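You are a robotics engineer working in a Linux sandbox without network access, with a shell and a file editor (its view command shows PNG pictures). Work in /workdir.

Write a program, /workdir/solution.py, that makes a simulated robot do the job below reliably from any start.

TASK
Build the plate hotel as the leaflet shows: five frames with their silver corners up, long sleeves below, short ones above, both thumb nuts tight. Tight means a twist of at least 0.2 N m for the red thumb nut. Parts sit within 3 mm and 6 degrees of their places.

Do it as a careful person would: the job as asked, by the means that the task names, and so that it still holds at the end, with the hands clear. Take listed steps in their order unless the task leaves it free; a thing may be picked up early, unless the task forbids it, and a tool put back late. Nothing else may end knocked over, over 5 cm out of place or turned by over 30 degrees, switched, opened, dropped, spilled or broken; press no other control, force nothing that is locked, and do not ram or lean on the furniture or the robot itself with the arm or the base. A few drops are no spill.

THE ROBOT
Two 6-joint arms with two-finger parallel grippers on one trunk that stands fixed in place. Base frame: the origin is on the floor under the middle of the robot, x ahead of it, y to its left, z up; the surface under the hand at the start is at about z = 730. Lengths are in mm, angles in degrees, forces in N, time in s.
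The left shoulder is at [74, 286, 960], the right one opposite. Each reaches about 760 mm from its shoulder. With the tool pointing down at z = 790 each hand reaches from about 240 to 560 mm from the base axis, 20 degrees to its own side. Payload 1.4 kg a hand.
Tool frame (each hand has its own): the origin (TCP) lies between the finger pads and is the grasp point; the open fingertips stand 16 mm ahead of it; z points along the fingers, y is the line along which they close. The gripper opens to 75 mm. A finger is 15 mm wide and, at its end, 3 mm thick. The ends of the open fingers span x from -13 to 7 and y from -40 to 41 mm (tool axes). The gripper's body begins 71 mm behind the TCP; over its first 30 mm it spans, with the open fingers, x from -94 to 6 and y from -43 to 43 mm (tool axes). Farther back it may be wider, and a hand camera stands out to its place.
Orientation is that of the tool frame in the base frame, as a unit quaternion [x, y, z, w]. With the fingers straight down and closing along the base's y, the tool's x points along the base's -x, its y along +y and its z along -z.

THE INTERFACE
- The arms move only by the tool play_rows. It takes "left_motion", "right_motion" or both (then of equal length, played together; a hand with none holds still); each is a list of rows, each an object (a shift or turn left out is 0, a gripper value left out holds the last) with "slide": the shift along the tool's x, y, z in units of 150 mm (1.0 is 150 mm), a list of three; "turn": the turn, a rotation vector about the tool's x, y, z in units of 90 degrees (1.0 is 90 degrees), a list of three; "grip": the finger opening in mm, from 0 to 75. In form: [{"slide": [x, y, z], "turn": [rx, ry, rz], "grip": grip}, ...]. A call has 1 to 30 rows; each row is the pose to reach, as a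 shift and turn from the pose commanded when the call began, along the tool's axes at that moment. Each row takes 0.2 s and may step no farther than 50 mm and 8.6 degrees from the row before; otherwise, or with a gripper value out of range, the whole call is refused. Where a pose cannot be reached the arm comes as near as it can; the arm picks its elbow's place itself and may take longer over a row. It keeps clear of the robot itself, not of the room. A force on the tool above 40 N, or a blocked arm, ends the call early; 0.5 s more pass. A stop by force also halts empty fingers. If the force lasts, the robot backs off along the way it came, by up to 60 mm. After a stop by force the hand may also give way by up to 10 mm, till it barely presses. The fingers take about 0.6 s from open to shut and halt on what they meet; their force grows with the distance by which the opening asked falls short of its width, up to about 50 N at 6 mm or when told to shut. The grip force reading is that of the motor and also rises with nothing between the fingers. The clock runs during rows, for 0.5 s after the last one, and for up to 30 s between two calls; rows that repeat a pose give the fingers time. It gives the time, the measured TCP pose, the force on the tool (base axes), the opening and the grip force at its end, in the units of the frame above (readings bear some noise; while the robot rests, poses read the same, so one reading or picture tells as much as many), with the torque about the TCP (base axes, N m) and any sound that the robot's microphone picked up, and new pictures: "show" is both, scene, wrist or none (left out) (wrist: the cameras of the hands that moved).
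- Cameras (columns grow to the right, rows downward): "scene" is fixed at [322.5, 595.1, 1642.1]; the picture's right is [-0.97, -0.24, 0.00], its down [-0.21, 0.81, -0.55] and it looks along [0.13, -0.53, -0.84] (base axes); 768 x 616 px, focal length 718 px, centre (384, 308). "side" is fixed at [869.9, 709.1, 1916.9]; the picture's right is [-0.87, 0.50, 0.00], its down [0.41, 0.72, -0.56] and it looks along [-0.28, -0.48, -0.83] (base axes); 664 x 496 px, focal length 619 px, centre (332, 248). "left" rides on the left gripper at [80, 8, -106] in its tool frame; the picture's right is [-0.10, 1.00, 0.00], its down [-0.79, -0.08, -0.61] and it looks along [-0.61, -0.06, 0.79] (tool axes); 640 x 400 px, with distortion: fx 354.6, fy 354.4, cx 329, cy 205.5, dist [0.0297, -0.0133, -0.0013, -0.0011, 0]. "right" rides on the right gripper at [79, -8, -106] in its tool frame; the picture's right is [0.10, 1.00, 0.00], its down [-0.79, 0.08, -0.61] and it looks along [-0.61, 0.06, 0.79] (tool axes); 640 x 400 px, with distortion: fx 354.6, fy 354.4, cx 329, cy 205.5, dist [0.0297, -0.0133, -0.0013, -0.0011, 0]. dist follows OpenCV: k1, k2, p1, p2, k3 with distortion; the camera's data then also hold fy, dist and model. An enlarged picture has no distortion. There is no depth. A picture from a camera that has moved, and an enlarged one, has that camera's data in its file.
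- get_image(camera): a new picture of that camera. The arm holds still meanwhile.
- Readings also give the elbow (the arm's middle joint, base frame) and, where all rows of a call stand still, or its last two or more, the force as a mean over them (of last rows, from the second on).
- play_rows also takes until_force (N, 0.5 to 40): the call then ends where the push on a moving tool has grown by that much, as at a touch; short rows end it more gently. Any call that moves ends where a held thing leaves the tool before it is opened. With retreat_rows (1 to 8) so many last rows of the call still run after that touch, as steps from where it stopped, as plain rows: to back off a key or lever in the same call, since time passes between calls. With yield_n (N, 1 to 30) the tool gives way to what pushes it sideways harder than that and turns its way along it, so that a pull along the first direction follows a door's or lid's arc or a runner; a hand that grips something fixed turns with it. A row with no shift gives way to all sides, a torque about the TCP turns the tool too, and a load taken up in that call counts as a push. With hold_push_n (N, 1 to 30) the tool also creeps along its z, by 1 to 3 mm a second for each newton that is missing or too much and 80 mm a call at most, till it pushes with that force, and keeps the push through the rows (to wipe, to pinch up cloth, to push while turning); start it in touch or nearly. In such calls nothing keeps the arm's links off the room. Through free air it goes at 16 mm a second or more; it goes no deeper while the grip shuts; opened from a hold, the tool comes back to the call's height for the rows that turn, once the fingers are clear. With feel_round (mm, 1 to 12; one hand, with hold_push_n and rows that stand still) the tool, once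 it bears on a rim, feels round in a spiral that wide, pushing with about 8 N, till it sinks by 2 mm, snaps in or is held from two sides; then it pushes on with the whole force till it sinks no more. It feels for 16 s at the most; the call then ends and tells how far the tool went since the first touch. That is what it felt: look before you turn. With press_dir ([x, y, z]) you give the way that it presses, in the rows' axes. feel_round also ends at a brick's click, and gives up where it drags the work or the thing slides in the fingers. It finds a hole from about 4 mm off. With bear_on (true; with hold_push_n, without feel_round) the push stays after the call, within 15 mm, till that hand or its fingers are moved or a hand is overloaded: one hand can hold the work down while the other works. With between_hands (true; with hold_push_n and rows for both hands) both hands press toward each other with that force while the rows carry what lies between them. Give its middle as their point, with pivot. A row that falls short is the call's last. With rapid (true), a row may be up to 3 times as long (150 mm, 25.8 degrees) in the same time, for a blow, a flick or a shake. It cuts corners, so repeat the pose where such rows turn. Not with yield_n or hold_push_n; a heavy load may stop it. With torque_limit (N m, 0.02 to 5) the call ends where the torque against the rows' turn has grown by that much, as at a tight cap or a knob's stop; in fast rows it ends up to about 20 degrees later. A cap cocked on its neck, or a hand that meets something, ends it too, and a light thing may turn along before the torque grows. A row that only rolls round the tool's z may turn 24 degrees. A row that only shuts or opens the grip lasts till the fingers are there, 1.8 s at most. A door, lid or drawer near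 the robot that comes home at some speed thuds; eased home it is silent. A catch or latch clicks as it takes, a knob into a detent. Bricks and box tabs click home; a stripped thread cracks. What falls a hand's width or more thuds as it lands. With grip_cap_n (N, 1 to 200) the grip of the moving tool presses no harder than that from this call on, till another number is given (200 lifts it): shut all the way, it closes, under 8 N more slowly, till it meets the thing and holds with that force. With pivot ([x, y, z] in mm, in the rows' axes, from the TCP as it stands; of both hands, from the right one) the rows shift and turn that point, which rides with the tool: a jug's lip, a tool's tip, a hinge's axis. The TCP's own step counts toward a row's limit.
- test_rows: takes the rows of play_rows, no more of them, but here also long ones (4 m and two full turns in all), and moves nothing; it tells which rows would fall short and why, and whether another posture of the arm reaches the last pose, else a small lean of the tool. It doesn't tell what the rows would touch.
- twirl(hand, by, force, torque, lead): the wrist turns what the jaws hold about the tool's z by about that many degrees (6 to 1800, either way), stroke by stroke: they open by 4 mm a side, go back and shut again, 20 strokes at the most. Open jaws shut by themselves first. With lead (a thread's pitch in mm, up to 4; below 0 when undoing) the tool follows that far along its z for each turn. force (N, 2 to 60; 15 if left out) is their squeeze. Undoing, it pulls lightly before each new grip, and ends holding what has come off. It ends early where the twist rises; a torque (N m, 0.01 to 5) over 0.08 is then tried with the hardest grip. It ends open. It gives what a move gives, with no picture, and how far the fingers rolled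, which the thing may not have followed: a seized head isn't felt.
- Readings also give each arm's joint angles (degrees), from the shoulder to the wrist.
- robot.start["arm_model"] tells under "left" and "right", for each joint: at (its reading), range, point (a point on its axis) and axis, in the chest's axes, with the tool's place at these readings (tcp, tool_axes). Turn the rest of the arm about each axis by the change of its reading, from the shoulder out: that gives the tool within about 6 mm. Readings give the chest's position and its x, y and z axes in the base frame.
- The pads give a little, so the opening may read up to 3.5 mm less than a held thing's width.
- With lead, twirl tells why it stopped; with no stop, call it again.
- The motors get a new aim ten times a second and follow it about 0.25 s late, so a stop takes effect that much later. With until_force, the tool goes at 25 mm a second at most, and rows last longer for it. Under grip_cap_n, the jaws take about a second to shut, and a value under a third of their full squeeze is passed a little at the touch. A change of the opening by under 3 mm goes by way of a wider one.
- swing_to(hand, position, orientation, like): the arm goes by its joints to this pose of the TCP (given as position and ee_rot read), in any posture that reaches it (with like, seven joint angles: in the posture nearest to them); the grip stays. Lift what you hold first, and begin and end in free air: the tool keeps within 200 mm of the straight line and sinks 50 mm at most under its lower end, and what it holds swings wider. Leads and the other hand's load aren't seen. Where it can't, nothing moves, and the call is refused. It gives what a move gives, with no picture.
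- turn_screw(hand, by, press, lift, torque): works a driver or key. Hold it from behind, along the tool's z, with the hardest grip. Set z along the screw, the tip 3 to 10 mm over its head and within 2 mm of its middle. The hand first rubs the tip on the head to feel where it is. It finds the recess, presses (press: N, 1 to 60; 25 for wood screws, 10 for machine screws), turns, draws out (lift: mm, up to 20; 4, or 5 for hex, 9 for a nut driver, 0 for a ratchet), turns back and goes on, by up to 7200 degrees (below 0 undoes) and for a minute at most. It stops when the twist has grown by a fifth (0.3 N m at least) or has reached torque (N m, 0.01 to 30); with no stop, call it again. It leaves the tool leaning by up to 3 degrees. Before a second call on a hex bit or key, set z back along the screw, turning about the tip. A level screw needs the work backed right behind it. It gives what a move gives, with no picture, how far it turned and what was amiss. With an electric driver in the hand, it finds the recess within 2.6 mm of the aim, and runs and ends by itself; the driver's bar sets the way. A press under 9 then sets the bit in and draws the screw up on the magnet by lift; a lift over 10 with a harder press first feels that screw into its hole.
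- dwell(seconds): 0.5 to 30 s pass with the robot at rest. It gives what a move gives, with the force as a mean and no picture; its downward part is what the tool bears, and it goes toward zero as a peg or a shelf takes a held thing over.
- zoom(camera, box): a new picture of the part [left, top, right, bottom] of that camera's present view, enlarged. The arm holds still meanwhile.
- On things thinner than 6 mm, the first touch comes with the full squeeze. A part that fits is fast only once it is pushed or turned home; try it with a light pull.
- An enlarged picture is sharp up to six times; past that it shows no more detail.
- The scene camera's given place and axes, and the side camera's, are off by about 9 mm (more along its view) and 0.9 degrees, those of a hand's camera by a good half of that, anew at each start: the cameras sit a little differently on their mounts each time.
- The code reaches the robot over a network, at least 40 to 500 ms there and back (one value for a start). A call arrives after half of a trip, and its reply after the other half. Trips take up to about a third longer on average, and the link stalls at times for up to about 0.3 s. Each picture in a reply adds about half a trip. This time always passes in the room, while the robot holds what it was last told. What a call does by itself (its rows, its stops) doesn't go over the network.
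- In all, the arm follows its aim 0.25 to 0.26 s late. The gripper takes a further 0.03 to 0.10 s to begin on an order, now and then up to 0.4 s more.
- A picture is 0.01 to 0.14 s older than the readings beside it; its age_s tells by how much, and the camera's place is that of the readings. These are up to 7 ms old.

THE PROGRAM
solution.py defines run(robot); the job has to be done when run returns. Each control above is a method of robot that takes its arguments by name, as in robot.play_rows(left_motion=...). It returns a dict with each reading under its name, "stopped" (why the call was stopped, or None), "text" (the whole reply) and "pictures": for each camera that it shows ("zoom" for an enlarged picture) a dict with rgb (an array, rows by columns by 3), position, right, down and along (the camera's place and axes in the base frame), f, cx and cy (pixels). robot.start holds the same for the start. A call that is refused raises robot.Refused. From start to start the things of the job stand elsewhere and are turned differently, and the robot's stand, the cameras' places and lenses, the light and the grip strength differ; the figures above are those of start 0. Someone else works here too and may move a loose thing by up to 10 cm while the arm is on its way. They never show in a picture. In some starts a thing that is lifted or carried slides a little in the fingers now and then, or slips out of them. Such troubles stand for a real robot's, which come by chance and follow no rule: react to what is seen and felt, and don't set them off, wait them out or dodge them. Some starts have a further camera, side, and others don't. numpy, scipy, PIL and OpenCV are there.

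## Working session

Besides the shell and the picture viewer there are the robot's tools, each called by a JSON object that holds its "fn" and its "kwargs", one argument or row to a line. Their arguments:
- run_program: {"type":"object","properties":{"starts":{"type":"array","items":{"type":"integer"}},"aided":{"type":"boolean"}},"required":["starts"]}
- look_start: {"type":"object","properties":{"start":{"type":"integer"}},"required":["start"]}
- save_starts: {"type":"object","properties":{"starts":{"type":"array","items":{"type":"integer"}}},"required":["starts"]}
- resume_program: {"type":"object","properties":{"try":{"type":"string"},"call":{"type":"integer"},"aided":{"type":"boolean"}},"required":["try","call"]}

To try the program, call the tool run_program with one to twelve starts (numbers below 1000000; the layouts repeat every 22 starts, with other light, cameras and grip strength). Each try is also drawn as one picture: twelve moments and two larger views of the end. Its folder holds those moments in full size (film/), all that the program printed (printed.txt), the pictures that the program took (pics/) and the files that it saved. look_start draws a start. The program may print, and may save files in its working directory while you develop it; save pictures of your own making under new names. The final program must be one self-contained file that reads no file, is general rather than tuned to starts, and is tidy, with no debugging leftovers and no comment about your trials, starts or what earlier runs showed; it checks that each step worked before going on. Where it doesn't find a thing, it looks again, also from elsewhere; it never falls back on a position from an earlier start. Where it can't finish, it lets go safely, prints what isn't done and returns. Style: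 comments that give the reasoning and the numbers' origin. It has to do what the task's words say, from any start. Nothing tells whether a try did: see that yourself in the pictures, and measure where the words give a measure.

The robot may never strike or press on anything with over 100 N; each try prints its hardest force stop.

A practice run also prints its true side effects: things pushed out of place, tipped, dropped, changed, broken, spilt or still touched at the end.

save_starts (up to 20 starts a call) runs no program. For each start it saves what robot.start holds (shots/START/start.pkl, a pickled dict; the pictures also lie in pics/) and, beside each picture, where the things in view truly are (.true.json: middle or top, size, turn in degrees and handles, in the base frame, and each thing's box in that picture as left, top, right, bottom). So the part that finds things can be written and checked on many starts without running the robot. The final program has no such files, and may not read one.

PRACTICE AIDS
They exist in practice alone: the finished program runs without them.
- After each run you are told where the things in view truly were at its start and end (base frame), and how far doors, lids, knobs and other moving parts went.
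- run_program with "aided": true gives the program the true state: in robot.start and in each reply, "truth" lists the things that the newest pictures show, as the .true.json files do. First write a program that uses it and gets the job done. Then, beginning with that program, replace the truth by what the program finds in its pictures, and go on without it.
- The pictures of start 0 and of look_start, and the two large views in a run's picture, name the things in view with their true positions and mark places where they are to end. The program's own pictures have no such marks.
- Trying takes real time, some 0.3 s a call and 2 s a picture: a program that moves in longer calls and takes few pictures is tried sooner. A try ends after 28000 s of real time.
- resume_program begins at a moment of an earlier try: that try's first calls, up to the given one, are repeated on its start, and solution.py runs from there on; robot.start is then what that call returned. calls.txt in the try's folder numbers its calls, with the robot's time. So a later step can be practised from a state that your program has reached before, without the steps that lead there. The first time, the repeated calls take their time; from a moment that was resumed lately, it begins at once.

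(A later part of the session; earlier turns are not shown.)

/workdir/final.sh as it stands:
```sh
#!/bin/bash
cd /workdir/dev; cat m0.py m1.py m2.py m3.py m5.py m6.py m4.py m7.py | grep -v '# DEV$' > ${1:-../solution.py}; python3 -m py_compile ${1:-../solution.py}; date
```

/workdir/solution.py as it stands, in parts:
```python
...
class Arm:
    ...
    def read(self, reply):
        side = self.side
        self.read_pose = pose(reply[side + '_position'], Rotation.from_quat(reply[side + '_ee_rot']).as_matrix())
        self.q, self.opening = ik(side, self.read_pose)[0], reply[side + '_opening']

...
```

```bash
cd /workdir; python3 - <<'EOF'
import ast,re,collections
s=open('solution.py').read();t=ast.parse(s)
names=collections.Counter(re.findall(r'[A-Za-z_]\w*',s))
for n in ast.walk(t):
    if isinstance(n,(ast.FunctionDef,ast.ClassDef)) and names[n.name]<2: print('unused',n.name)
    if isinstance(n,ast.alias) and names[(n.asname or n.name).split('.')[0]]<2: print('unused import',n.name)
    if isinstance(n,ast.FunctionDef):
        st={x.id for x in ast.walk(n) if isinstance(x,ast.Name) and isinstance(x.ctx,ast.Store)}|{a.arg for a in n.args.args}
        ld={x.id for x in ast.walk(n) if isinstance(x,ast.Name) and isinstance(x.ctx,ast.Load)}
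        u=st-ld-{'_','self'}
        if u: print(n.name,u)
for n in t.body:
    if isinstance(n,ast.Assign):
        for x in ast.walk(n.targets[0]):
            if isinstance(x,ast.Name) and names[x.id]<2: print('unused const',x.id)
print(max(map(len,s.splitlines())))
EOF
grep -n -i 'start [0-9]\|trial\|earlier run\|seed\|open(' solution.py; head -32 solution.py; diff final_v1.py solution.py | sed -n 1,90p
```

```text
outline {'eye'}
__init__ {'resting'}
120
"""Builds the plate hotel: five frames with sleeves between them on the base's two rods, and two tight thumb nuts.

The holes leave the rods well under a millimetre of play, while the arms' readings are off by several millimetres
and degrees.  So nothing is put on a rod by the readings alone:

* Each part's known outline is fitted to the edges in the pictures.  One Kalman filter turns these fits into the
  poses of all parts and into the errors of the arms and the cameras (Belief, World).
* Each arm serves the rod on its own side, while the other arm's camera watches from across.  A part that an arm
  cannot take is first put where it can, and a base that stands out of reach is slid nearer (Planner).
* The joints are soft and stick, so each is led past its friction, and the last millimetres are trimmed (Arm, Rig).
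* Each step begins from what is seen then and ends with a look at what it did.  After a mishap the hands are
  emptied and brought clear, what is missing is searched for, a frame that has fallen on the hotel is taken off,
  and the step is planned anew (Job).

Lengths are in mm, angles in radians unless they are multiplied by DEG, poses are 4 x 4 matrices in the base frame.
"""
from contextlib import contextmanager
from functools import lru_cache
from itertools import product

import cv2
import numpy as np
from scipy.ndimage import gaussian_filter, map_coordinates
from scipy.spatial.transform import Rotation

DEG = np.pi / 180
UP = np.array([0., 0., 1.])
# The table's height, from the robot's description.
TABLE = 730.


# ---------------------------------------------------------------- poses
12c12,13
<   emptied and brought clear, what is missing is searched for, and the step is planned anew (Job).
---
>   emptied and brought clear, what is missing is searched for, a frame that has fallen on the hotel is taken off,
>   and the step is planned anew (Job).
21a23
> from scipy.ndimage import gaussian_filter, map_coordinates
408a411,417
> 
> 
> def upturned(kind):
>     """The turn that puts a part on its head."""
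>     return pose(SHAPES[kind].bounds[2, 1] * UP, about(0, np.pi))
> 
> 
911a921,965
> # The grid in which a frame is sought that lies anyhow, about the place under which it fell.
> VOXEL = 5.
> SPACE = np.stack(np.meshgrid(*(np.arange(a, b, VOXEL) for a, b in ((-240, 240), (-240, 240), (0, 290))),
>                              indexing='ij'), -1)
> 
> 
> def swarm(votes):
>     """The pose in SPACE at which a frame covers the most votes, and their mean.
> 
>     Random poses through the best cells climb the blurred votes in ever smaller steps, and the worst drop out."""
>     X = np.stack(np.meshgrid(np.arange(-96, 97, 6.), np.arange(-42, 43, 6.), 0.), -1).reshape(-1, 3)
>     X, random = X[SHAPES['frame'].distance(X + 9 * UP) == 0], np.random.default_rng(0)
>     p = SPACE.reshape(-1, 3)[np.argsort(-votes, None)[:1500]]
>     R = Rotation.from_quat(random.normal(size=(len(p), 4))).as_matrix()
>     p -= np.einsum('nij,nj->ni', R, random.choice(X, len(p)))
>     for reach in np.geomspace(25, 1, 12):
>         blurred, best = gaussian_filter(votes, reach / VOXEL / 3), np.full(len(p), -np.inf)
>         for k in range(9):
>             shift, turn = random.normal(size=(2, len(p), 3)) * reach * (k > 0)
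>             q, Q = p + shift / 2, R @ Rotation.from_rotvec(turn / [60, 140, 140]).as_matrix()
>             cells = (X @ Q.transpose(0, 2, 1) + q[:, None] - SPACE[0, 0, 0]) / VOXEL
>             score = map_coordinates(blurred, cells.T, order=1, cval=votes.min()).mean(0)
>             better = score > best
>             p[better], R[better], best[better] = q[better], Q[better], score[better]
>         keep = np.argsort(-best)[:int(.7 * len(p))]
>         p, R = p[keep], R[keep]
>     return pose(p[0], R[0]) @ pose(-9 * UP), best.max()
> 
> 
> def settle(sights, T):
>     """Fit a frame to the edges in several sights at once.  Gives its pose, and the share of outline that met one."""
>     # The swarm comes within some 4 mm, and is least sure of the turn about the long axis.
>     S, floor = np.diag(np.square([4, 4, 4, 8 * DEG, 4 * DEG, 3 * DEG])), np.diag((10 * FLOOR) ** 2)
>     for share in (1, .3, .1):
>         H, g, met = np.linalg.inv(S), np.zeros(6), []
>         for view, eye, hidden, _ in sights:
>             fit = Fit(view, SHAPES['frame'], inv(eye) @ T, share * S + floor, hidden, True)
>             met.append(fit.sharp)
>             if fit.good > .5:
>                 damp = np.linalg.inv(np.eye(6) + fit.H @ floor)
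>                 H, g = H + damp @ fit.H, g + damp @ (fit.H @ untwist(inv(T) @ eye @ fit.T) + fit.g)
>         T = T @ twist(np.linalg.solve(H, g))
>     return T, np.mean(met)
> 
> 
925c979
<         self.fallen, self.wary, self.mirages = set(), False, []
---
>         self.fallen, self.wary, self.mirages, self.owed = {}, False, [], {}
931c985,987
<         """Note that a part has fallen, so that it may lie anywhere and anyhow."""
---
>         """Note that a part has fallen, and from where, so that it may lie anyhow.
> 
>         A frame, or a part that was on a rod, is owed: the next one might be put on top of it."""
933,934c989,991
<         self.fallen.add(part.kind)
<         self.wary = True
---
>         self.fallen[part.kind], self.wary = self.middle(part), True
>         if part.kind == 'frame' or isinstance(part.holder, Part):
>             self.owed[part.kind] = self.count(part.kind) + 1
943a1001,1003
>     def count(self, kind):
>         return sum(p.kind == kind for p in self.parts)
> 
946c1006
<         return [kind for kind, count in {'plate': 1, **KIT}.items() if sum(p.kind == kind for p in self.parts) < count]
---
>         return [kind for kind, count in {'plate': 1, **KIT}.items() if self.count(kind) < count]
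1040d1099
<         over = pose([0, 0, part.shape.bounds[2, 1]], about(0, np.pi))
1042c1101
<                        for turn in (np.eye(4), over))
```

```bash
cd /workdir; grep -n 'resting' solution.py; grep -n -B1 -A3 'def outline' solution.py; diff final_v1.py solution.py | grep -n '^[0-9]' | tr '\n' ' '; diff final_v1.py solution.py | awk '/^1[5-7][0-9][0-9]/{p=1} /^18[0-9][0-9]/{p=1} /^19[0-9][0-9]/{p=0} p' | tail -60
```

```text
569:    def __init__(self, view, shape, T, S, hidden, resting):
583:            shaded = ~trace.top & resting
613:    def __init__(self, view, shape, T, S, hidden, resting):
1313:def resting(part, T):
1606:        poses, tools = places @ resting(part, ending), places @ ending @ hold.grasp.held
2213:        self.let_go(side, opening, resting(part, T), (4, .3, 4, .3))
314-
315:    def outline(self, eye):
316-        """Points of the outline seen from the eye, their tangents, and whether each borders a top face."""
317-        seen, along, top = contour(*self.edges, eye)
318-        X, along, top = self.edges[0][seen], along[seen], top[seen]
--
338-
339:    def outline(self, eye):
340-        """As for a slab: the rims and flanks of each tier, less what another tier covers."""
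341-        ring, pieces = about(2, np.arange(36) * 10 * DEG)[:, :, 0], []
342-        for tier in self.tiers:
--
362-
363:    def outline(self, eye):
364-        return flanks(eye, self.x, ROD_RADIUS, self.heights)
365-
366-
--
377-
378:    def outline(self, eye):
379-        X = np.concatenate([np.linspace(a, b, n) for (a, b), n in zip(self.LINES, (10, 16, 16, 4, 2))])
380-        along = np.repeat(self.LINES[:, 1] - self.LINES[:, 0], (10, 16, 16, 4, 2), 0)
381-        X, along = X + [0, self.opening / 2, 0], along / norm(along)[:, None]
1:12c12,13 6:21a23 8:408a411,417 16:911a921,965 62:925c979 66:931c985,987 72:933,934c989,991 79:943a1001,1003 83:946c1006 87:1040d1099 89:1042c1101 93:1044c1103 97:1046a1106,1132 125:1160c1246,1247 130:1162c1249 134:1165c1252 138:1167c1254 142:1170a1258,1261 147:1182c1273 151:1187a1279,1284 158:1193c1290 162:1195c1292 166:1215a1313,1335 190:1229a1350,1351 193:1345a1468,1477 204:1366c1498,1499 209:1369,1370c1502,1504 216:1372c1506,1508 222:1378a1515 224:1380c1517 228:1383c1520,1521 233:1389c1527 237:1438c1576 241:1443,1444c1581,1600 265:1447,1453c1603,1608 280:1459c1614 284:1461c1616 288:1472c1627 292:1476c1631 296:1811c1966 300:1876c2031 304:1883c2038 308:1889c2044 312:1891a2047,2054 321:1905a2069,2097 351:1908c2100 355:1913a2106,2108 359:1914a2110,2111 362:1916c2113 366:1924d2120 368:1932c2128 372:1935c2131,2133 378:1938c2136 382:1945c2143 386:1957,1958c2155,2156 392:1959a2158 394:2008,2012c2207,2209 404:2016c2213 408:2033,2043c2230,2234 426:2166,2167c2357 431:2199,2200c2389 436:2256,2257c2445 441:2272a2461,2463 445:2282a2474,2480 1811c1966
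< PATIENCE = 32
---
> PATIENCE = 44
1876c2031
<     def find_on_rod(self, part, side, foot):
---
>     def find_on_rod(self, part, side, foot, least=.55):
1883c2038
<             seen, height = world.see(view, part, .55).taken, world.where(part)[2, 3] - TABLE
---
>             seen, height = world.see(view, part, least).taken, world.where(part)[2, 3] - TABLE
1889c2044
<         world.lose(part)
---
>         world.forget(part)
1891a2047,2054
>     def check_on_rod(self, part, side, foot):
>         """The height at which a part is seen that has to be on a side's rod."""
>         height = self.find_on_rod(part, side, foot)
>         if height is None:
>             self.world.lose(part)
>             raise Mishap('the %s is not seen at its place on the rod' % NAMES[part.kind])
>         return height
> 
```

```bash
cd /workdir/dev; sed -i 's/def resting(part, T)/def landed(part, T)/; s/resting(part, ending)/landed(part, ending)/' m6.py; sed -i 's/resting(part, T)/landed(part, T)/' m7.py; cd ..; ./final.sh; grep -n 'landed(' solution.py; cp solution.py final_v2.py; cd dev; export OMP_NUM_THREADS=1; timeout 100 python3 dry.py 1
```

```text
1313:def landed(part, T):
1606:        poses, tools = places @ landed(part, ending), places @ ending @ hold.grasp.held
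2213:        self.let_go(side, opening, landed(part, T), (4, .3, 4, .3))
1 OK  1329s cpu40 (Ls44) (Ll52) Lf40 Ll38 Rl38 Lf40 Ll38 (Rl30) Rl0 Rf40 Ls38 Rs38 Lf40 Rs38 Ls38 (Rf50) Rf40 Rn38 Ln38
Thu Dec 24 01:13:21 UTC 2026
```

{"fn": "run_program", "kwargs": {
  "starts": [2202,2203,2204,2207,2208,2213,2215,2219,2220,2221,2227,2236]
}}

```text
start 2202: the program ran to its end; ended at 1672 s after 873 calls; force stops 0; side effects: none; picture: runs/040_start2202/film.png
truly, at the start (base frame, mm): hotel base middle [523.0, 40.0, 837.0], turned -87.0 degrees; plate frame middle [661.0, 323.0, 739.0], turned -94.0 degrees; long sleeve middle [416.0, -181.0, 750.0], turned 7.0 degrees; long sleeve middle [388.0, -136.0, 750.0], turned 177.0 degrees; plate frame middle [605.0, -234.0, 739.0], turned 82.0 degrees; long sleeve middle [677.0, -5.0, 750.0], turned 51.0 degrees; long sleeve middle [370.0, -182.0, 750.0], turned 132.0 degrees; plate frame middle [533.0, 345.0, 739.0], turned 89.0 degrees; short sleeve middle [434.0, -29.0, 748.0], turned 52.0 degrees; short sleeve middle [413.0, 51.0, 748.0], turned -85.0 degrees; plate frame middle [427.0, -317.0, 739.0], turned 48.0 degrees; short sleeve middle [623.0, 124.0, 742.0], turned 51.0 degrees; short sleeve middle [678.0, 59.0, 742.0], turned 77.0 degrees; plate frame middle [385.0, 305.0, 739.0], turned -115.0 degrees; red thumb nut middle [437.0, -130.0, 738.0], turned 146.0 degrees; red thumb nut middle [301.0, -4.0, 738.0], turned -161.0 degrees
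truly, at the end (base frame, mm): hotel base middle [520.0, 5.0, 837.0], turned -91.0 degrees; plate frame middle [519.0, 5.0, 929.0], turned -91.0 degrees; long sleeve middle [518.0, -78.0, 776.0], turned 37.0 degrees; long sleeve middle [522.0, 89.0, 828.0], turned -148.0 degrees; plate frame middle [520.0, 5.0, 893.0], turned 89.0 degrees; long sleeve middle [522.0, 89.0, 776.0], turned 94.0 degrees; long sleeve middle [517.0, -79.0, 828.0], turned 154.0 degrees; plate frame middle [520.0, 5.0, 805.0], turned 89.0 degrees; short sleeve middle [517.0, -79.0, 908.0], turned 117.0 degrees; short sleeve middle [518.0, -79.0, 872.0], turned -91.0 degrees; plate frame middle [520.0, 6.0, 857.0], turned 89.0 degrees; short sleeve middle [522.0, 89.0, 872.0], turned 58.0 degrees; short sleeve middle [522.0, 89.0, 908.0], turned 88.0 degrees; plate frame middle [520.0, 5.0, 753.0], turned -91.0 degrees; red thumb nut middle [518.0, -79.0, 940.0], turned 124.0 degrees; red thumb nut middle [522.0, 89.0, 940.0], turned -142.0 degrees
The plate hotel is built and both thumb nuts are tight.

start 2203: the program ran to its end; ended at 1734 s after 882 calls; force stops 0; side effects: none; picture: runs/040_start2203/film.png
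truly, at the start (base frame, mm): hotel base middle [496.0, -67.0, 837.0], turned -87.0 degrees; plate frame middle [593.0, 267.0, 739.0], turned 77.0 degrees; long sleeve middle [371.0, -167.0, 756.0], turned 71.0 degrees; long sleeve middle [647.0, -97.0, 750.0], turned -158.0 degrees; plate frame middle [747.0, -194.0, 739.0], turned -1.0 degrees; long sleeve middle [417.0, 70.0, 750.0], turned 19.0 degrees; long sleeve middle [358.0, -22.0, 756.0], turned -100.0 degrees; plate frame middle [456.0, 199.0, 739.0], turned -89.0 degrees; short sleeve middle [341.0, -302.0, 742.0], turned 128.0 degrees; short sleeve middle [537.0, 103.0, 742.0], turned -43.0 degrees; plate frame middle [481.0, -382.0, 739.0], turned 174.0 degrees; short sleeve middle [281.0, -184.0, 742.0], turned -60.0 degrees; short sleeve middle [287.0, -286.0, 742.0], turned 108.0 degrees; plate frame middle [320.0, 197.0, 739.0], turned -104.0 degrees; red thumb nut middle [472.0, -225.0, 738.0], turned 82.0 degrees; red thumb nut middle [488.0, -274.0, 738.0], turned -92.0 degrees
truly, at the end (base frame, mm): hotel base middle [496.0, -67.0, 837.0], turned -87.0 degrees; plate frame middle [496.0, -67.0, 805.0], turned 93.0 degrees; long sleeve middle [499.0, -151.0, 776.0], turned 65.0 degrees; long sleeve middle [491.0, 17.0, 776.0], turned -112.0 degrees; plate frame middle [496.0, -67.0, 929.0], turned -87.0 degrees; long sleeve middle [492.0, 17.0, 828.0], turned 24.0 degrees; long sleeve middle [499.0, -151.0, 828.0], turned -125.0 degrees; plate frame middle [496.0, -68.0, 893.0], turned -87.0 degrees; short sleeve middle [499.0, -151.0, 872.0], turned 102.0 degrees; short sleeve middle [491.0, 17.0, 872.0], turned -54.0 degrees; plate frame middle [495.0, -67.0, 753.0], turned -87.0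 degrees; short sleeve middle [492.0, 17.0, 908.0], turned -27.0 degrees; short sleeve middle [500.0, -151.0, 908.0], turned -161.0 degrees; plate frame middle [496.0, -68.0, 857.0], turned -87.0 degrees; red thumb nut middle [492.0, 17.0, 939.0], turned 54.0 degrees; red thumb nut middle [499.0, -151.0, 939.0], turned -133.0 degrees
truly, parts that move: spray bottle trigger turns from 0 (shut) to 20 (open) degrees: -0 at the start, -0 to -0 on the way, -0 at the end
At 51 s: the frame is not where it was.
The plate hotel is built and both thumb nuts are tight.

start 2204: the program ran to its end; ended at 2006 s after 1070 calls; force stops 0; side effects: none; picture: runs/040_start2204/film.png
truly, at the start (base frame, mm): hotel base middle [602.0, -1.0, 837.0], turned -86.0 degrees; plate frame middle [676.0, 243.0, 739.0], turned -90.0 degrees; long sleeve middle [751.0, -75.0, 750.0], turned -103.0 degrees; long sleeve middle [430.0, -89.0, 756.0], turned 31.0 degrees; plate frame middle [757.0, -284.0, 739.0], turned -18.0 degrees; long sleeve middle [380.0, 93.0, 750.0], turned -137.0 degrees; long sleeve middle [449.0, -155.0, 750.0], turned 46.0 degrees; plate frame middle [561.0, 256.0, 739.0], turned -92.0 degrees; short sleeve middle [457.0, -275.0, 742.0], turned -122.0 degrees; short sleeve middle [385.0, -281.0, 742.0], turned -75.0 degrees; plate frame middle [565.0, -283.0, 739.0], turned -94.0 degrees; short sleeve middle [692.0, 3.0, 742.0], turned 121.0 degrees; short sleeve middle [645.0, -146.0, 742.0], turned -125.0 degrees; plate frame middle [427.0, 279.0, 739.0], turned -83.0 degrees; red thumb nut middle [509.0, -457.0, 738.0], turned -170.0 degrees; red thumb nut middle [406.0, -329.0, 738.0], turned -130.0 degrees
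truly, at the end (base frame, mm): hotel base middle [569.0, -17.0, 837.0], turned -90.0 degrees; plate frame middle [570.0, -16.0, 893.0], turned -90.0 degrees; long sleeve middle [569.0, 68.0, 828.0], turned -84.0 degrees; long sleeve middle [569.0, -100.0, 828.0], turned -7.0 degrees; plate frame middle [569.0, -17.0, 929.0], turned 90.0 degrees; long sleeve middle [569.0, 68.0, 776.0], turned -120.0 degrees; long sleeve middle [569.0, -101.0, 776.0], turned 49.0 degrees; plate frame middle [570.0, -17.0, 857.0], turned -90.0 degrees; short sleeve middle [570.0, -100.0, 872.0], turned -105.0 degrees; short sleeve middle [570.0, -100.0, 908.0], turned -57.0 degrees; plate frame middle [569.0, -16.0, 805.0], turned -90.0 degrees; short sleeve middle [570.0, 67.0, 908.0], turned 126.0 degrees; plate frame middle [570.0, -16.0, 753.0], turned -89.0 degrees; red thumb nut middle [569.0, 67.0, 940.0], turned -78.0 degrees; red thumb nut middle [570.0, -101.0, 940.0], turned -122.0 degrees; spray bottle middle [650.0, 600.0, 1035.0], turned -20.0 degrees
truly, parts that move: spray bottle trigger turns from 0 (shut) to 20 (open) degrees: -0 at the start, -0 to -0 on the way, -0 at the end; drawer slides from 0 (shut) to 475 (open) mm: 0 at the start, 0 to 0 on the way, 0 at the end
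At 518 s: the frame has been moved.
The plate hotel is built and both thumb nuts are tight.

start 2207: the program ran to its end; ended at 1835 s after 848 calls; force stops 0; side effects: none; picture: runs/040_start2207/film.png
truly, at the start (base frame, mm): hotel base middle [565.0, 26.0, 837.0], turned -79.0 degrees; plate frame middle [646.0, 288.0, 739.0], turned -94.0 degrees; long sleeve middle [379.0, 45.0, 756.0], turned -140.0 degrees; long sleeve middle [315.0, -62.0, 750.0], turned 65.0 degrees; plate frame middle [775.0, -189.0, 739.0], turned 46.0 degrees; long sleeve middle [349.0, -240.0, 750.0], turned 95.0 degrees; long sleeve middle [417.0, 35.0, 756.0], turned 134.0 degrees; plate frame middle [512.0, 277.0, 739.0], turned -95.0 degrees; short sleeve middle [334.0, 107.0, 742.0], turned -162.0 degrees; short sleeve middle [690.0, 31.0, 742.0], turned -65.0 degrees; plate frame middle [464.0, -231.0, 739.0], turned -102.0 degrees; short sleeve middle [368.0, -188.0, 742.0], turned 42.0 degrees; short sleeve middle [327.0, -9.0, 742.0], turned -80.0 degrees; plate frame middle [386.0, 244.0, 739.0], turned -88.0 degrees; red thumb nut middle [492.0, -403.0, 738.0], turned -34.0 degrees; red thumb nut middle [565.0, -328.0, 738.0], turned -172.0 degrees
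truly, at the end (base frame, mm): hotel base middle [521.0, -35.0, 837.0], turned -91.0 degrees; plate frame middle [522.0, -35.0, 893.0], turned -92.0 degrees; long sleeve middle [523.0, 49.0, 828.0], turned -100.0 degrees; long sleeve middle [519.0, -118.0, 828.0], turned 43.0 degrees; plate frame middle [522.0, -34.0, 929.0], turned 89.0 degrees; long sleeve middle [519.0, -119.0, 776.0], turned 92.0 degrees; long sleeve middle [523.0, 49.0, 776.0], turned 126.0 degrees; plate frame middle [522.0, -34.0, 857.0], turned -91.0 degrees; short sleeve middle [524.0, 49.0, 908.0], turned -139.0 degrees; short sleeve middle [524.0, 50.0, 872.0], turned -54.0 degrees; plate frame middle [522.0, -34.0, 805.0], turned -91.0 degrees; short sleeve middle [520.0, -118.0, 872.0], turned 44.0 degrees; short sleeve middle [519.0, -118.0, 908.0], turned -106.0 degrees; plate frame middle [521.0, -35.0, 753.0], turned -92.0 degrees; red thumb nut middle [519.0, -119.0, 940.0], turned -5.0 degrees; red thumb nut middle [523.0, 49.0, 940.0], turned -118.0 degrees
truly, parts that move: spray bottle trigger turns from 0 (shut) to 20 (open) degrees: -0 at the start, -0 to -0 on the way, -0 at the end; drawer slides from 0 (shut) to 475 (open) mm: 0 at the start, 0 to 0 on the way, 0 at the end
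At 765 s: the fingers missed the frame.
The plate hotel is built and both thumb nuts are tight.

start 2208: the program ran to its end; ended at 2024 s after 966 calls; force stops 0; side effects: none; picture: runs/040_start2208/film.png
truly, at the start (base frame, mm): hotel base middle [590.0, 7.0, 837.0], turned 94.0 degrees; plate frame middle [651.0, 323.0, 739.0], turned -95.0 degrees; long sleeve middle [668.0, 141.0, 750.0], turned 139.0 degrees; long sleeve middle [454.0, -171.0, 750.0], turned -14.0 degrees; plate frame middle [768.0, -211.0, 739.0], turned 69.0 degrees; long sleeve middle [491.0, 25.0, 750.0], turned -36.0 degrees; long sleeve middle [386.0, 160.0, 750.0], turned -164.0 degrees; plate frame middle [511.0, 299.0, 739.0], turned -94.0 degrees; short sleeve middle [325.0, 162.0, 742.0], turned -60.0 degrees; short sleeve middle [354.0, -249.0, 742.0], turned 14.0 degrees; plate frame middle [553.0, -316.0, 739.0], turned 105.0 degrees; short sleeve middle [398.0, -101.0, 742.0], turned 106.0 degrees; short sleeve middle [450.0, -123.0, 742.0], turned -36.0 degrees; plate frame middle [381.0, 300.0, 739.0], turned -85.0 degrees; red thumb nut middle [523.0, 147.0, 738.0], turned -63.0 degrees; red thumb nut middle [405.0, -161.0, 738.0], turned -110.0 degrees
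truly, at the end (base frame, mm): hotel base middle [590.0, 7.0, 837.0], turned 94.0 degrees; plate frame middle [591.0, 8.0, 929.0], turned -86.0 degrees; long sleeve middle [584.0, 92.0, 776.0], turned 130.0 degrees; long sleeve middle [597.0, -76.0, 776.0], turned -23.0 degrees; plate frame middle [591.0, 8.0, 857.0], turned 94.0 degrees; long sleeve middle [597.0, -76.0, 828.0], turned -53.0 degrees; long sleeve middle [584.0, 91.0, 828.0], turned -164.0 degrees; plate frame middle [591.0, 8.0, 893.0], turned -86.0 degrees; short sleeve middle [585.0, 91.0, 872.0], turned -38.0 degrees; short sleeve middle [597.0, -76.0, 908.0], turned -2.0 degrees; plate frame middle [591.0, 8.0, 805.0], turned 94.0 degrees; short sleeve middle [597.0, -77.0, 872.0], turned 99.0 degrees; short sleeve middle [585.0, 92.0, 908.0], turned -12.0 degrees; plate frame middle [590.0, 7.0, 753.0], turned -86.0 degrees; red thumb nut middle [584.0, 91.0, 940.0], turned -88.0 degrees; red thumb nut middle [597.0, -77.0, 940.0], turned -132.0 degrees
At 252 s: the frame is not where it was.
At 851 s: no frame is to be found.
The plate hotel is built and both thumb nuts are tight.

start 2213: the program ran to its end; ended at 1645 s after 838 calls; force stops 0; side effects: none; picture: runs/040_start2213/film.png
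truly, at the start (base frame, mm): hotel base middle [595.0, -96.0, 837.0], turned 89.0 degrees; plate frame middle [629.0, 158.0, 739.0], turned -95.0 degrees; long sleeve middle [722.0, -197.0, 750.0], turned -78.0 degrees; long sleeve middle [327.0, -176.0, 750.0], turned 12.0 degrees; plate frame middle [713.0, -353.0, 739.0], turned -153.0 degrees; long sleeve middle [326.0, 6.0, 750.0], turned -82.0 degrees; long sleeve middle [403.0, -232.0, 750.0], turned -59.0 degrees; plate frame middle [498.0, 159.0, 739.0], turned -94.0 degrees; short sleeve middle [490.0, 11.0, 742.0], turned 44.0 degrees; short sleeve middle [344.0, -399.0, 742.0], turned -114.0 degrees; plate frame middle [485.0, -343.0, 739.0], turned 88.0 degrees; short sleeve middle [376.0, -351.0, 742.0], turned 156.0 degrees; short sleeve middle [379.0, 75.0, 742.0], turned -67.0 degrees; plate frame middle [365.0, 212.0, 739.0], turned -91.0 degrees; red thumb nut middle [338.0, -42.0, 738.0], turned 23.0 degrees; red thumb nut middle [402.0, -292.0, 738.0], turned -168.0 degrees
truly, at the end (base frame, mm): hotel base middle [522.0, -68.0, 837.0], turned 90.0 degrees; plate frame middle [522.0, -68.0, 893.0], turned -90.0 degrees; long sleeve middle [521.0, -152.0, 776.0], turned -70.0 degrees; long sleeve middle [522.0, 17.0, 828.0], turned 42.0 degrees; plate frame middle [522.0, -67.0, 929.0], turned -90.0 degrees; long sleeve middle [522.0, 16.0, 776.0], turned -62.0 degrees; long sleeve middle [522.0, -151.0, 828.0], turned -54.0 degrees; plate frame middle [523.0, -68.0, 857.0], turned -90.0 degrees; short sleeve middle [523.0, 16.0, 872.0], turned 43.0 degrees; short sleeve middle [522.0, -152.0, 872.0], turned -80.0 degrees; plate frame middle [522.0, -67.0, 753.0], turned 90.0 degrees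; short sleeve middle [522.0, -151.0, 908.0], turned -178.0 degrees; short sleeve middle [523.0, 16.0, 908.0], turned -64.0 degrees; plate frame middle [522.0, -68.0, 805.0], turned -90.0 degrees; red thumb nut middle [522.0, 16.0, 939.0], turned -24.0 degrees; red thumb nut middle [522.0, -152.0, 939.0], turned 171.0 degrees
At 672 s: the right hand cannot reach so far.
The plate hotel is built and both thumb nuts are tight.

start 2215: the program ran to its end; ended at 1641 s after 841 calls; force stops 0; side effects: none; picture: runs/040_start2215/film.png
truly, at the start (base frame, mm): hotel base middle [581.0, 67.0, 837.0], turned 32.0 degrees; plate frame middle [627.0, 291.0, 739.0], turned -88.0 degrees; long sleeve middle [406.0, -247.0, 750.0], turned -3.0 degrees; long sleeve middle [434.0, 42.0, 756.0], turned -53.0 degrees; plate frame middle [764.0, -141.0, 739.0], turned -159.0 degrees; long sleeve middle [395.0, 117.0, 756.0], turned -37.0 degrees; long sleeve middle [354.0, -229.0, 750.0], turned -155.0 degrees; plate frame middle [507.0, 282.0, 739.0], turned -91.0 degrees; short sleeve middle [324.0, -142.0, 742.0], turned -130.0 degrees; short sleeve middle [387.0, -98.0, 742.0], turned 146.0 degrees; plate frame middle [550.0, -243.0, 739.0], turned -91.0 degrees; short sleeve middle [342.0, -53.0, 742.0], turned 35.0 degrees; short sleeve middle [328.0, -9.0, 742.0], turned 146.0 degrees; plate frame middle [382.0, 307.0, 739.0], turned -83.0 degrees; red thumb nut middle [463.0, -107.0, 738.0], turned -154.0 degrees; red thumb nut middle [459.0, -251.0, 738.0], turned 80.0 degrees
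truly, at the end (base frame, mm): hotel base middle [551.0, 14.0, 837.0], turned 84.0 degrees; plate frame middle [551.0, 13.0, 857.0], turned -96.0 degrees; long sleeve middle [541.0, -70.0, 776.0], turned 15.0 degrees; long sleeve middle [560.0, 97.0, 828.0], turned -26.0 degrees; plate frame middle [551.0, 14.0, 929.0], turned -97.0 degrees; long sleeve middle [561.0, 98.0, 776.0], turned -62.0 degrees; long sleeve middle [542.0, -70.0, 828.0], turned -137.0 degrees; plate frame middle [551.0, 14.0, 805.0], turned -96.0 degrees; short sleeve middle [542.0, -70.0, 908.0], turned -150.0 degrees; short sleeve middle [560.0, 97.0, 908.0], turned -168.0 degrees; plate frame middle [551.0, 15.0, 893.0], turned -96.0 degrees; short sleeve middle [542.0, -69.0, 872.0], turned 36.0 degrees; short sleeve middle [560.0, 98.0, 872.0], turned 172.0 degrees; plate frame middle [551.0, 13.0, 753.0], turned -96.0 degrees; red thumb nut middle [560.0, 97.0, 940.0], turned 176.0 degrees; red thumb nut middle [542.0, -70.0, 940.0], turned 80.0 degrees
The plate hotel is built and both thumb nuts are tight.

start 2219: the program ran to its end; ended at 1682 s after 840 calls; force stops 0; side effects: none; picture: runs/040_start2219/film.png
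truly, at the start (base frame, mm): hotel base middle [590.0, -37.0, 837.0], turned 176.0 degrees; plate frame middle [631.0, 167.0, 739.0], turned -84.0 degrees; long sleeve middle [593.0, -174.0, 750.0], turned 124.0 degrees; long sleeve middle [333.0, -14.0, 750.0], turned 63.0 degrees; plate frame middle [745.0, -332.0, 739.0], turned 58.0 degrees; long sleeve middle [333.0, -223.0, 750.0], turned -126.0 degrees; long sleeve middle [323.0, -181.0, 750.0], turned -91.0 degrees; plate frame middle [508.0, 216.0, 739.0], turned -91.0 degrees; short sleeve middle [408.0, -96.0, 748.0], turned -65.0 degrees; short sleeve middle [688.0, -163.0, 742.0], turned 31.0 degrees; plate frame middle [566.0, -332.0, 739.0], turned -76.0 degrees; short sleeve middle [335.0, -103.0, 742.0], turned 152.0 degrees; short sleeve middle [399.0, -422.0, 742.0], turned 78.0 degrees; plate frame middle [377.0, 165.0, 739.0], turned -99.0 degrees; red thumb nut middle [425.0, -223.0, 738.0], turned -103.0 degrees; red thumb nut middle [380.0, -331.0, 738.0], turned -155.0 degrees
truly, at the end (base frame, mm): hotel base middle [552.0, -36.0, 837.0], turned 98.0 degrees; plate frame middle [553.0, -36.0, 893.0], turned -83.0 degrees; long sleeve middle [563.0, -119.0, 776.0], turned 99.0 degrees; long sleeve middle [541.0, 47.0, 776.0], turned 89.0 degrees; plate frame middle [553.0, -35.0, 929.0], turned 98.0 degrees; long sleeve middle [563.0, -119.0, 828.0], turned -152.0 degrees; long sleeve middle [541.0, 48.0, 828.0], turned -57.0 degrees; plate frame middle [553.0, -36.0, 857.0], turned -82.0 degrees; short sleeve middle [541.0, 47.0, 908.0], turned -60.0 degrees; short sleeve middle [563.0, -119.0, 908.0], turned 37.0 degrees; plate frame middle [552.0, -36.0, 753.0], turned -83.0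 degrees; short sleeve middle [541.0, 47.0, 872.0], turned -179.0 degrees; short sleeve middle [563.0, -119.0, 872.0], turned 118.0 degrees; plate frame middle [552.0, -36.0, 805.0], turned -82.0 degrees; red thumb nut middle [541.0, 48.0, 939.0], turned -119.0 degrees; red thumb nut middle [563.0, -119.0, 939.0], turned -163.0 degrees
The plate hotel is built and both thumb nuts are tight.

start 2220: the program ran to its end; ended at 1776 s after 877 calls; force stops 0; side effects: none; picture: runs/040_start2220/film.png
truly, at the start (base frame, mm): hotel base middle [579.0, -10.0, 837.0], turned -91.0 degrees; plate frame middle [667.0, 232.0, 739.0], turned -90.0 degrees; long sleeve middle [689.0, -20.0, 750.0], turned -44.0 degrees; long sleeve middle [484.0, 79.0, 750.0], turned -178.0 degrees; plate frame middle [720.0, -284.0, 739.0], turned 86.0 degrees; long sleeve middle [378.0, -208.0, 750.0], turned -153.0 degrees; long sleeve middle [360.0, -167.0, 750.0], turned -156.0 degrees; plate frame middle [543.0, 225.0, 739.0], turned -92.0 degrees; short sleeve middle [337.0, 28.0, 742.0], turned -23.0 degrees; short sleeve middle [561.0, -153.0, 742.0], turned 174.0 degrees; plate frame middle [522.0, -290.0, 739.0], turned -82.0 degrees; short sleeve middle [435.0, -405.0, 742.0], turned 1.0 degrees; short sleeve middle [452.0, -145.0, 742.0], turned 11.0 degrees; plate frame middle [393.0, 245.0, 739.0], turned 97.0 degrees; red thumb nut middle [406.0, -286.0, 738.0], turned -170.0 degrees; red thumb nut middle [334.0, -404.0, 738.0], turned 5.0 degrees
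truly, at the end (base frame, mm): hotel base middle [579.0, -9.0, 837.0], turned -91.0 degrees; plate frame middle [580.0, -9.0, 893.0], turned -91.0 degrees; long sleeve middle [577.0, -94.0, 776.0], turned -36.0 degrees; long sleeve middle [581.0, 75.0, 776.0], turned -169.0 degrees; plate frame middle [579.0, -9.0, 929.0], turned 89.0 degrees; long sleeve middle [577.0, -93.0, 828.0], turned -164.0 degrees; long sleeve middle [580.0, 75.0, 828.0], turned -123.0 degrees; plate frame middle [579.0, -9.0, 805.0], turned -91.0 degrees; short sleeve middle [581.0, 75.0, 872.0], turned -2.0 degrees; short sleeve middle [577.0, -93.0, 908.0], turned 165.0 degrees; plate frame middle [579.0, -9.0, 857.0], turned -91.0 degrees; short sleeve middle [577.0, -93.0, 872.0], turned 37.0 degrees; short sleeve middle [581.0, 75.0, 908.0], turned 36.0 degrees; plate frame middle [579.0, -9.0, 753.0], turned 89.0 degrees; red thumb nut middle [581.0, 75.0, 939.0], turned -180.0 degrees; red thumb nut middle [577.0, -93.0, 939.0], turned 43.0 degrees
truly, parts that move: spray bottle trigger turns from 0 (shut) to 20 (open) degrees: -0 at the start, -0 to -0 on the way, -0 at the end
At 253 s: the frame is not where it was.
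The plate hotel is built and both thumb nuts are tight.

start 2221: the program ran to its end; ended at 1890 s after 875 calls; force stops 0; side effects: none; picture: runs/040_start2221/film.png
truly, at the start (base frame, mm): hotel base middle [455.0, 30.0, 837.0], turned -90.0 degrees; plate frame middle [543.0, 307.0, 739.0], turned -104.0 degrees; long sleeve middle [648.0, 54.0, 750.0], turned -112.0 degrees; long sleeve middle [367.0, 48.0, 750.0], turned 77.0 degrees; plate frame middle [592.0, -205.0, 739.0], turned -16.0 degrees; long sleeve middle [566.0, 25.0, 750.0], turned -27.0 degrees; long sleeve middle [307.0, 49.0, 756.0], turned -53.0 degrees; plate frame middle [399.0, 258.0, 739.0], turned -93.0 degrees; short sleeve middle [237.0, 58.0, 742.0], turned -155.0 degrees; short sleeve middle [344.0, 127.0, 748.0], turned -70.0 degrees; plate frame middle [412.0, -252.0, 739.0], turned -88.0 degrees; short sleeve middle [225.0, -70.0, 742.0], turned -138.0 degrees; short sleeve middle [432.0, -107.0, 742.0], turned 9.0 degrees; plate frame middle [283.0, 286.0, 739.0], turned -91.0 degrees; red thumb nut middle [317.0, -94.0, 738.0], turned 112.0 degrees; red thumb nut middle [319.0, -182.0, 738.0], turned 19.0 degrees
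truly, at the end (base frame, mm): hotel base middle [455.0, 30.0, 837.0], turned -90.0 degrees; plate frame middle [456.0, 30.0, 857.0], turned -90.0 degrees; long sleeve middle [455.0, 114.0, 828.0], turned -99.0 degrees; long sleeve middle [455.0, -54.0, 828.0], turned 45.0 degrees; plate frame middle [456.0, 30.0, 929.0], turned -90.0 degrees; long sleeve middle [455.0, -54.0, 776.0], turned -34.0 degrees; long sleeve middle [455.0, 114.0, 776.0], turned -17.0 degrees; plate frame middle [455.0, 30.0, 753.0], turned -90.0 degrees; short sleeve middle [455.0, -54.0, 872.0], turned 95.0 degrees; short sleeve middle [455.0, 114.0, 908.0], turned 11.0 degrees; plate frame middle [455.0, 30.0, 805.0], turned -90.0 degrees; short sleeve middle [456.0, 114.0, 872.0], turned -14.0 degrees; short sleeve middle [455.0, -54.0, 908.0], turned -16.0 degrees; plate frame middle [456.0, 30.0, 893.0], turned 90.0 degrees; red thumb nut middle [455.0, -54.0, 940.0], turned 55.0 degrees; red thumb nut middle [455.0, 114.0, 940.0], turned 36.0 degrees
The plate hotel is built and both thumb nuts are tight.

start 2227: the program ran to its end; ended at 1599 s after 885 calls; force stops 0; side effects: none; picture: runs/040_start2227/film.png
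truly, at the start (base frame, mm): hotel base middle [596.0, 32.0, 837.0], turned -125.0 degrees; plate frame middle [634.0, 279.0, 739.0], turned -98.0 degrees; long sleeve middle [355.0, 148.0, 750.0], turned -151.0 degrees; long sleeve middle [309.0, -244.0, 750.0], turned 114.0 degrees; plate frame middle [682.0, -233.0, 739.0], turned -100.0 degrees; long sleeve middle [335.0, -357.0, 750.0], turned -69.0 degrees; long sleeve middle [445.0, -89.0, 750.0], turned -171.0 degrees; plate frame middle [503.0, 278.0, 739.0], turned -95.0 degrees; short sleeve middle [371.0, -267.0, 742.0], turned -163.0 degrees; short sleeve middle [425.0, -195.0, 742.0], turned 65.0 degrees; plate frame middle [536.0, -202.0, 739.0], turned -85.0 degrees; short sleeve middle [353.0, -157.0, 742.0], turned -63.0 degrees; short sleeve middle [331.0, -14.0, 742.0], turned 115.0 degrees; plate frame middle [371.0, 294.0, 739.0], turned -94.0 degrees; red thumb nut middle [356.0, -83.0, 738.0], turned 5.0 degrees; red thumb nut middle [513.0, -352.0, 738.0], turned 70.0 degrees
truly, at the end (base frame, mm): hotel base middle [525.0, 52.0, 837.0], turned -93.0 degrees; plate frame middle [526.0, 52.0, 857.0], turned -93.0 degrees; long sleeve middle [531.0, 137.0, 776.0], turned -147.0 degrees; long sleeve middle [520.0, -31.0, 828.0], turned 101.0 degrees; plate frame middle [526.0, 53.0, 929.0], turned -94.0 degrees; long sleeve middle [520.0, -31.0, 776.0], turned 1.0 degrees; long sleeve middle [531.0, 136.0, 828.0], turned -150.0 degrees; plate frame middle [526.0, 53.0, 805.0], turned -94.0 degrees; short sleeve middle [520.0, -31.0, 872.0], turned -142.0 degrees; short sleeve middle [521.0, -31.0, 908.0], turned 79.0 degrees; plate frame middle [526.0, 52.0, 893.0], turned -94.0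 degrees; short sleeve middle [531.0, 136.0, 908.0], turned -25.0 degrees; short sleeve middle [531.0, 137.0, 872.0], turned 146.0 degrees; plate frame middle [526.0, 52.0, 753.0], turned -93.0 degrees; red thumb nut middle [530.0, 136.0, 940.0], turned 74.0 degrees; red thumb nut middle [520.0, -31.0, 940.0], turned 87.0 degrees
The plate hotel is built and both thumb nuts are tight.

start 2236: the program ran to its end; ended at 1836 s after 942 calls; force stops 0; side effects: none; picture: runs/040_start2236/film.png
truly, at the start (base frame, mm): hotel base middle [598.0, 6.0, 837.0], turned -96.0 degrees; plate frame middle [653.0, 270.0, 739.0], turned -86.0 degrees; long sleeve middle [434.0, -141.0, 750.0], turned 90.0 degrees; long sleeve middle [341.0, -114.0, 750.0], turned 102.0 degrees; plate frame middle [748.0, -245.0, 739.0], turned 138.0 degrees; long sleeve middle [472.0, -100.0, 750.0], turned -168.0 degrees; long sleeve middle [315.0, -5.0, 750.0], turned -70.0 degrees; plate frame middle [517.0, 232.0, 739.0], turned -89.0 degrees; short sleeve middle [326.0, -52.0, 742.0], turned 167.0 degrees; short sleeve middle [345.0, -246.0, 742.0], turned -136.0 degrees; plate frame middle [535.0, -237.0, 739.0], turned -77.0 degrees; short sleeve middle [422.0, -316.0, 742.0], turned 38.0 degrees; short sleeve middle [310.0, 160.0, 742.0], turned 24.0 degrees; plate frame middle [396.0, 297.0, 739.0], turned -85.0 degrees; red thumb nut middle [464.0, 54.0, 738.0], turned -93.0 degrees; red thumb nut middle [555.0, -379.0, 738.0], turned -150.0 degrees
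truly, at the end (base frame, mm): hotel base middle [599.0, 6.0, 837.0], turned -96.0 degrees; plate frame middle [599.0, 6.0, 857.0], turned -96.0 degrees; long sleeve middle [589.0, -78.0, 776.0], turned 88.0 degrees; long sleeve middle [590.0, -78.0, 828.0], turned 91.0 degrees; plate frame middle [599.0, 6.0, 929.0], turned 84.0 degrees; long sleeve middle [608.0, 89.0, 828.0], turned -145.0 degrees; long sleeve middle [608.0, 90.0, 776.0], turned -20.0 degrees; plate frame middle [599.0, 6.0, 805.0], turned -96.0 degrees; short sleeve middle [608.0, 90.0, 872.0], turned -160.0 degrees; short sleeve middle [608.0, 90.0, 908.0], turned -94.0 degrees; plate frame middle [599.0, 6.0, 893.0], turned -96.0 degrees; short sleeve middle [590.0, -77.0, 872.0], turned 62.0 degrees; short sleeve middle [590.0, -77.0, 908.0], turned -14.0 degrees; plate frame middle [599.0, 6.0, 753.0], turned -96.0 degrees; red thumb nut middle [608.0, 89.0, 940.0], turned -135.0 degrees; red thumb nut middle [590.0, -78.0, 940.0], turned -140.0 degrees
The plate hotel is built and both thumb nuts are tight.
```

```bash
cd /workdir; cmp solution.py final_v2.py && echo same; ls runs/040_start2202 runs/040_start2202/film; ls runs/040_start2202/pics | tail -5; python3 -c "
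from PIL import Image
print(Image.open('runs/040_start2202/film.png').size)"; cat runs/040_start2202/printed.txt; tail -5 runs/040_start2202/calls.txt | cut -c1-250; grep -il 'thud\|crack' runs/040*/calls.txt | wc -l
```

```text
same
runs/040_start2202:
calls.txt
film
film.png
pics
printed.txt
solution.py

runs/040_start2202/film:
00_0s.png
01_78s.png
02_125s.png
03_235s.png
04_397s.png
05_527s.png
06_682s.png
07_787s.png
08_1043s.png
09_1347s.png
10_1496s.png
11_1672s.png
773_scene.png
776_right.json
776_right.png
924_left.json
924_left.png
(1280, 1000)
The plate hotel is built and both thumb nuts are tight.
869 1663.9 s swing_to
870 1664.8 s swing_to
871 1665.8 s play_rows
872 1669.1 s play_rows
873 1672.1 s play_rows
0
```

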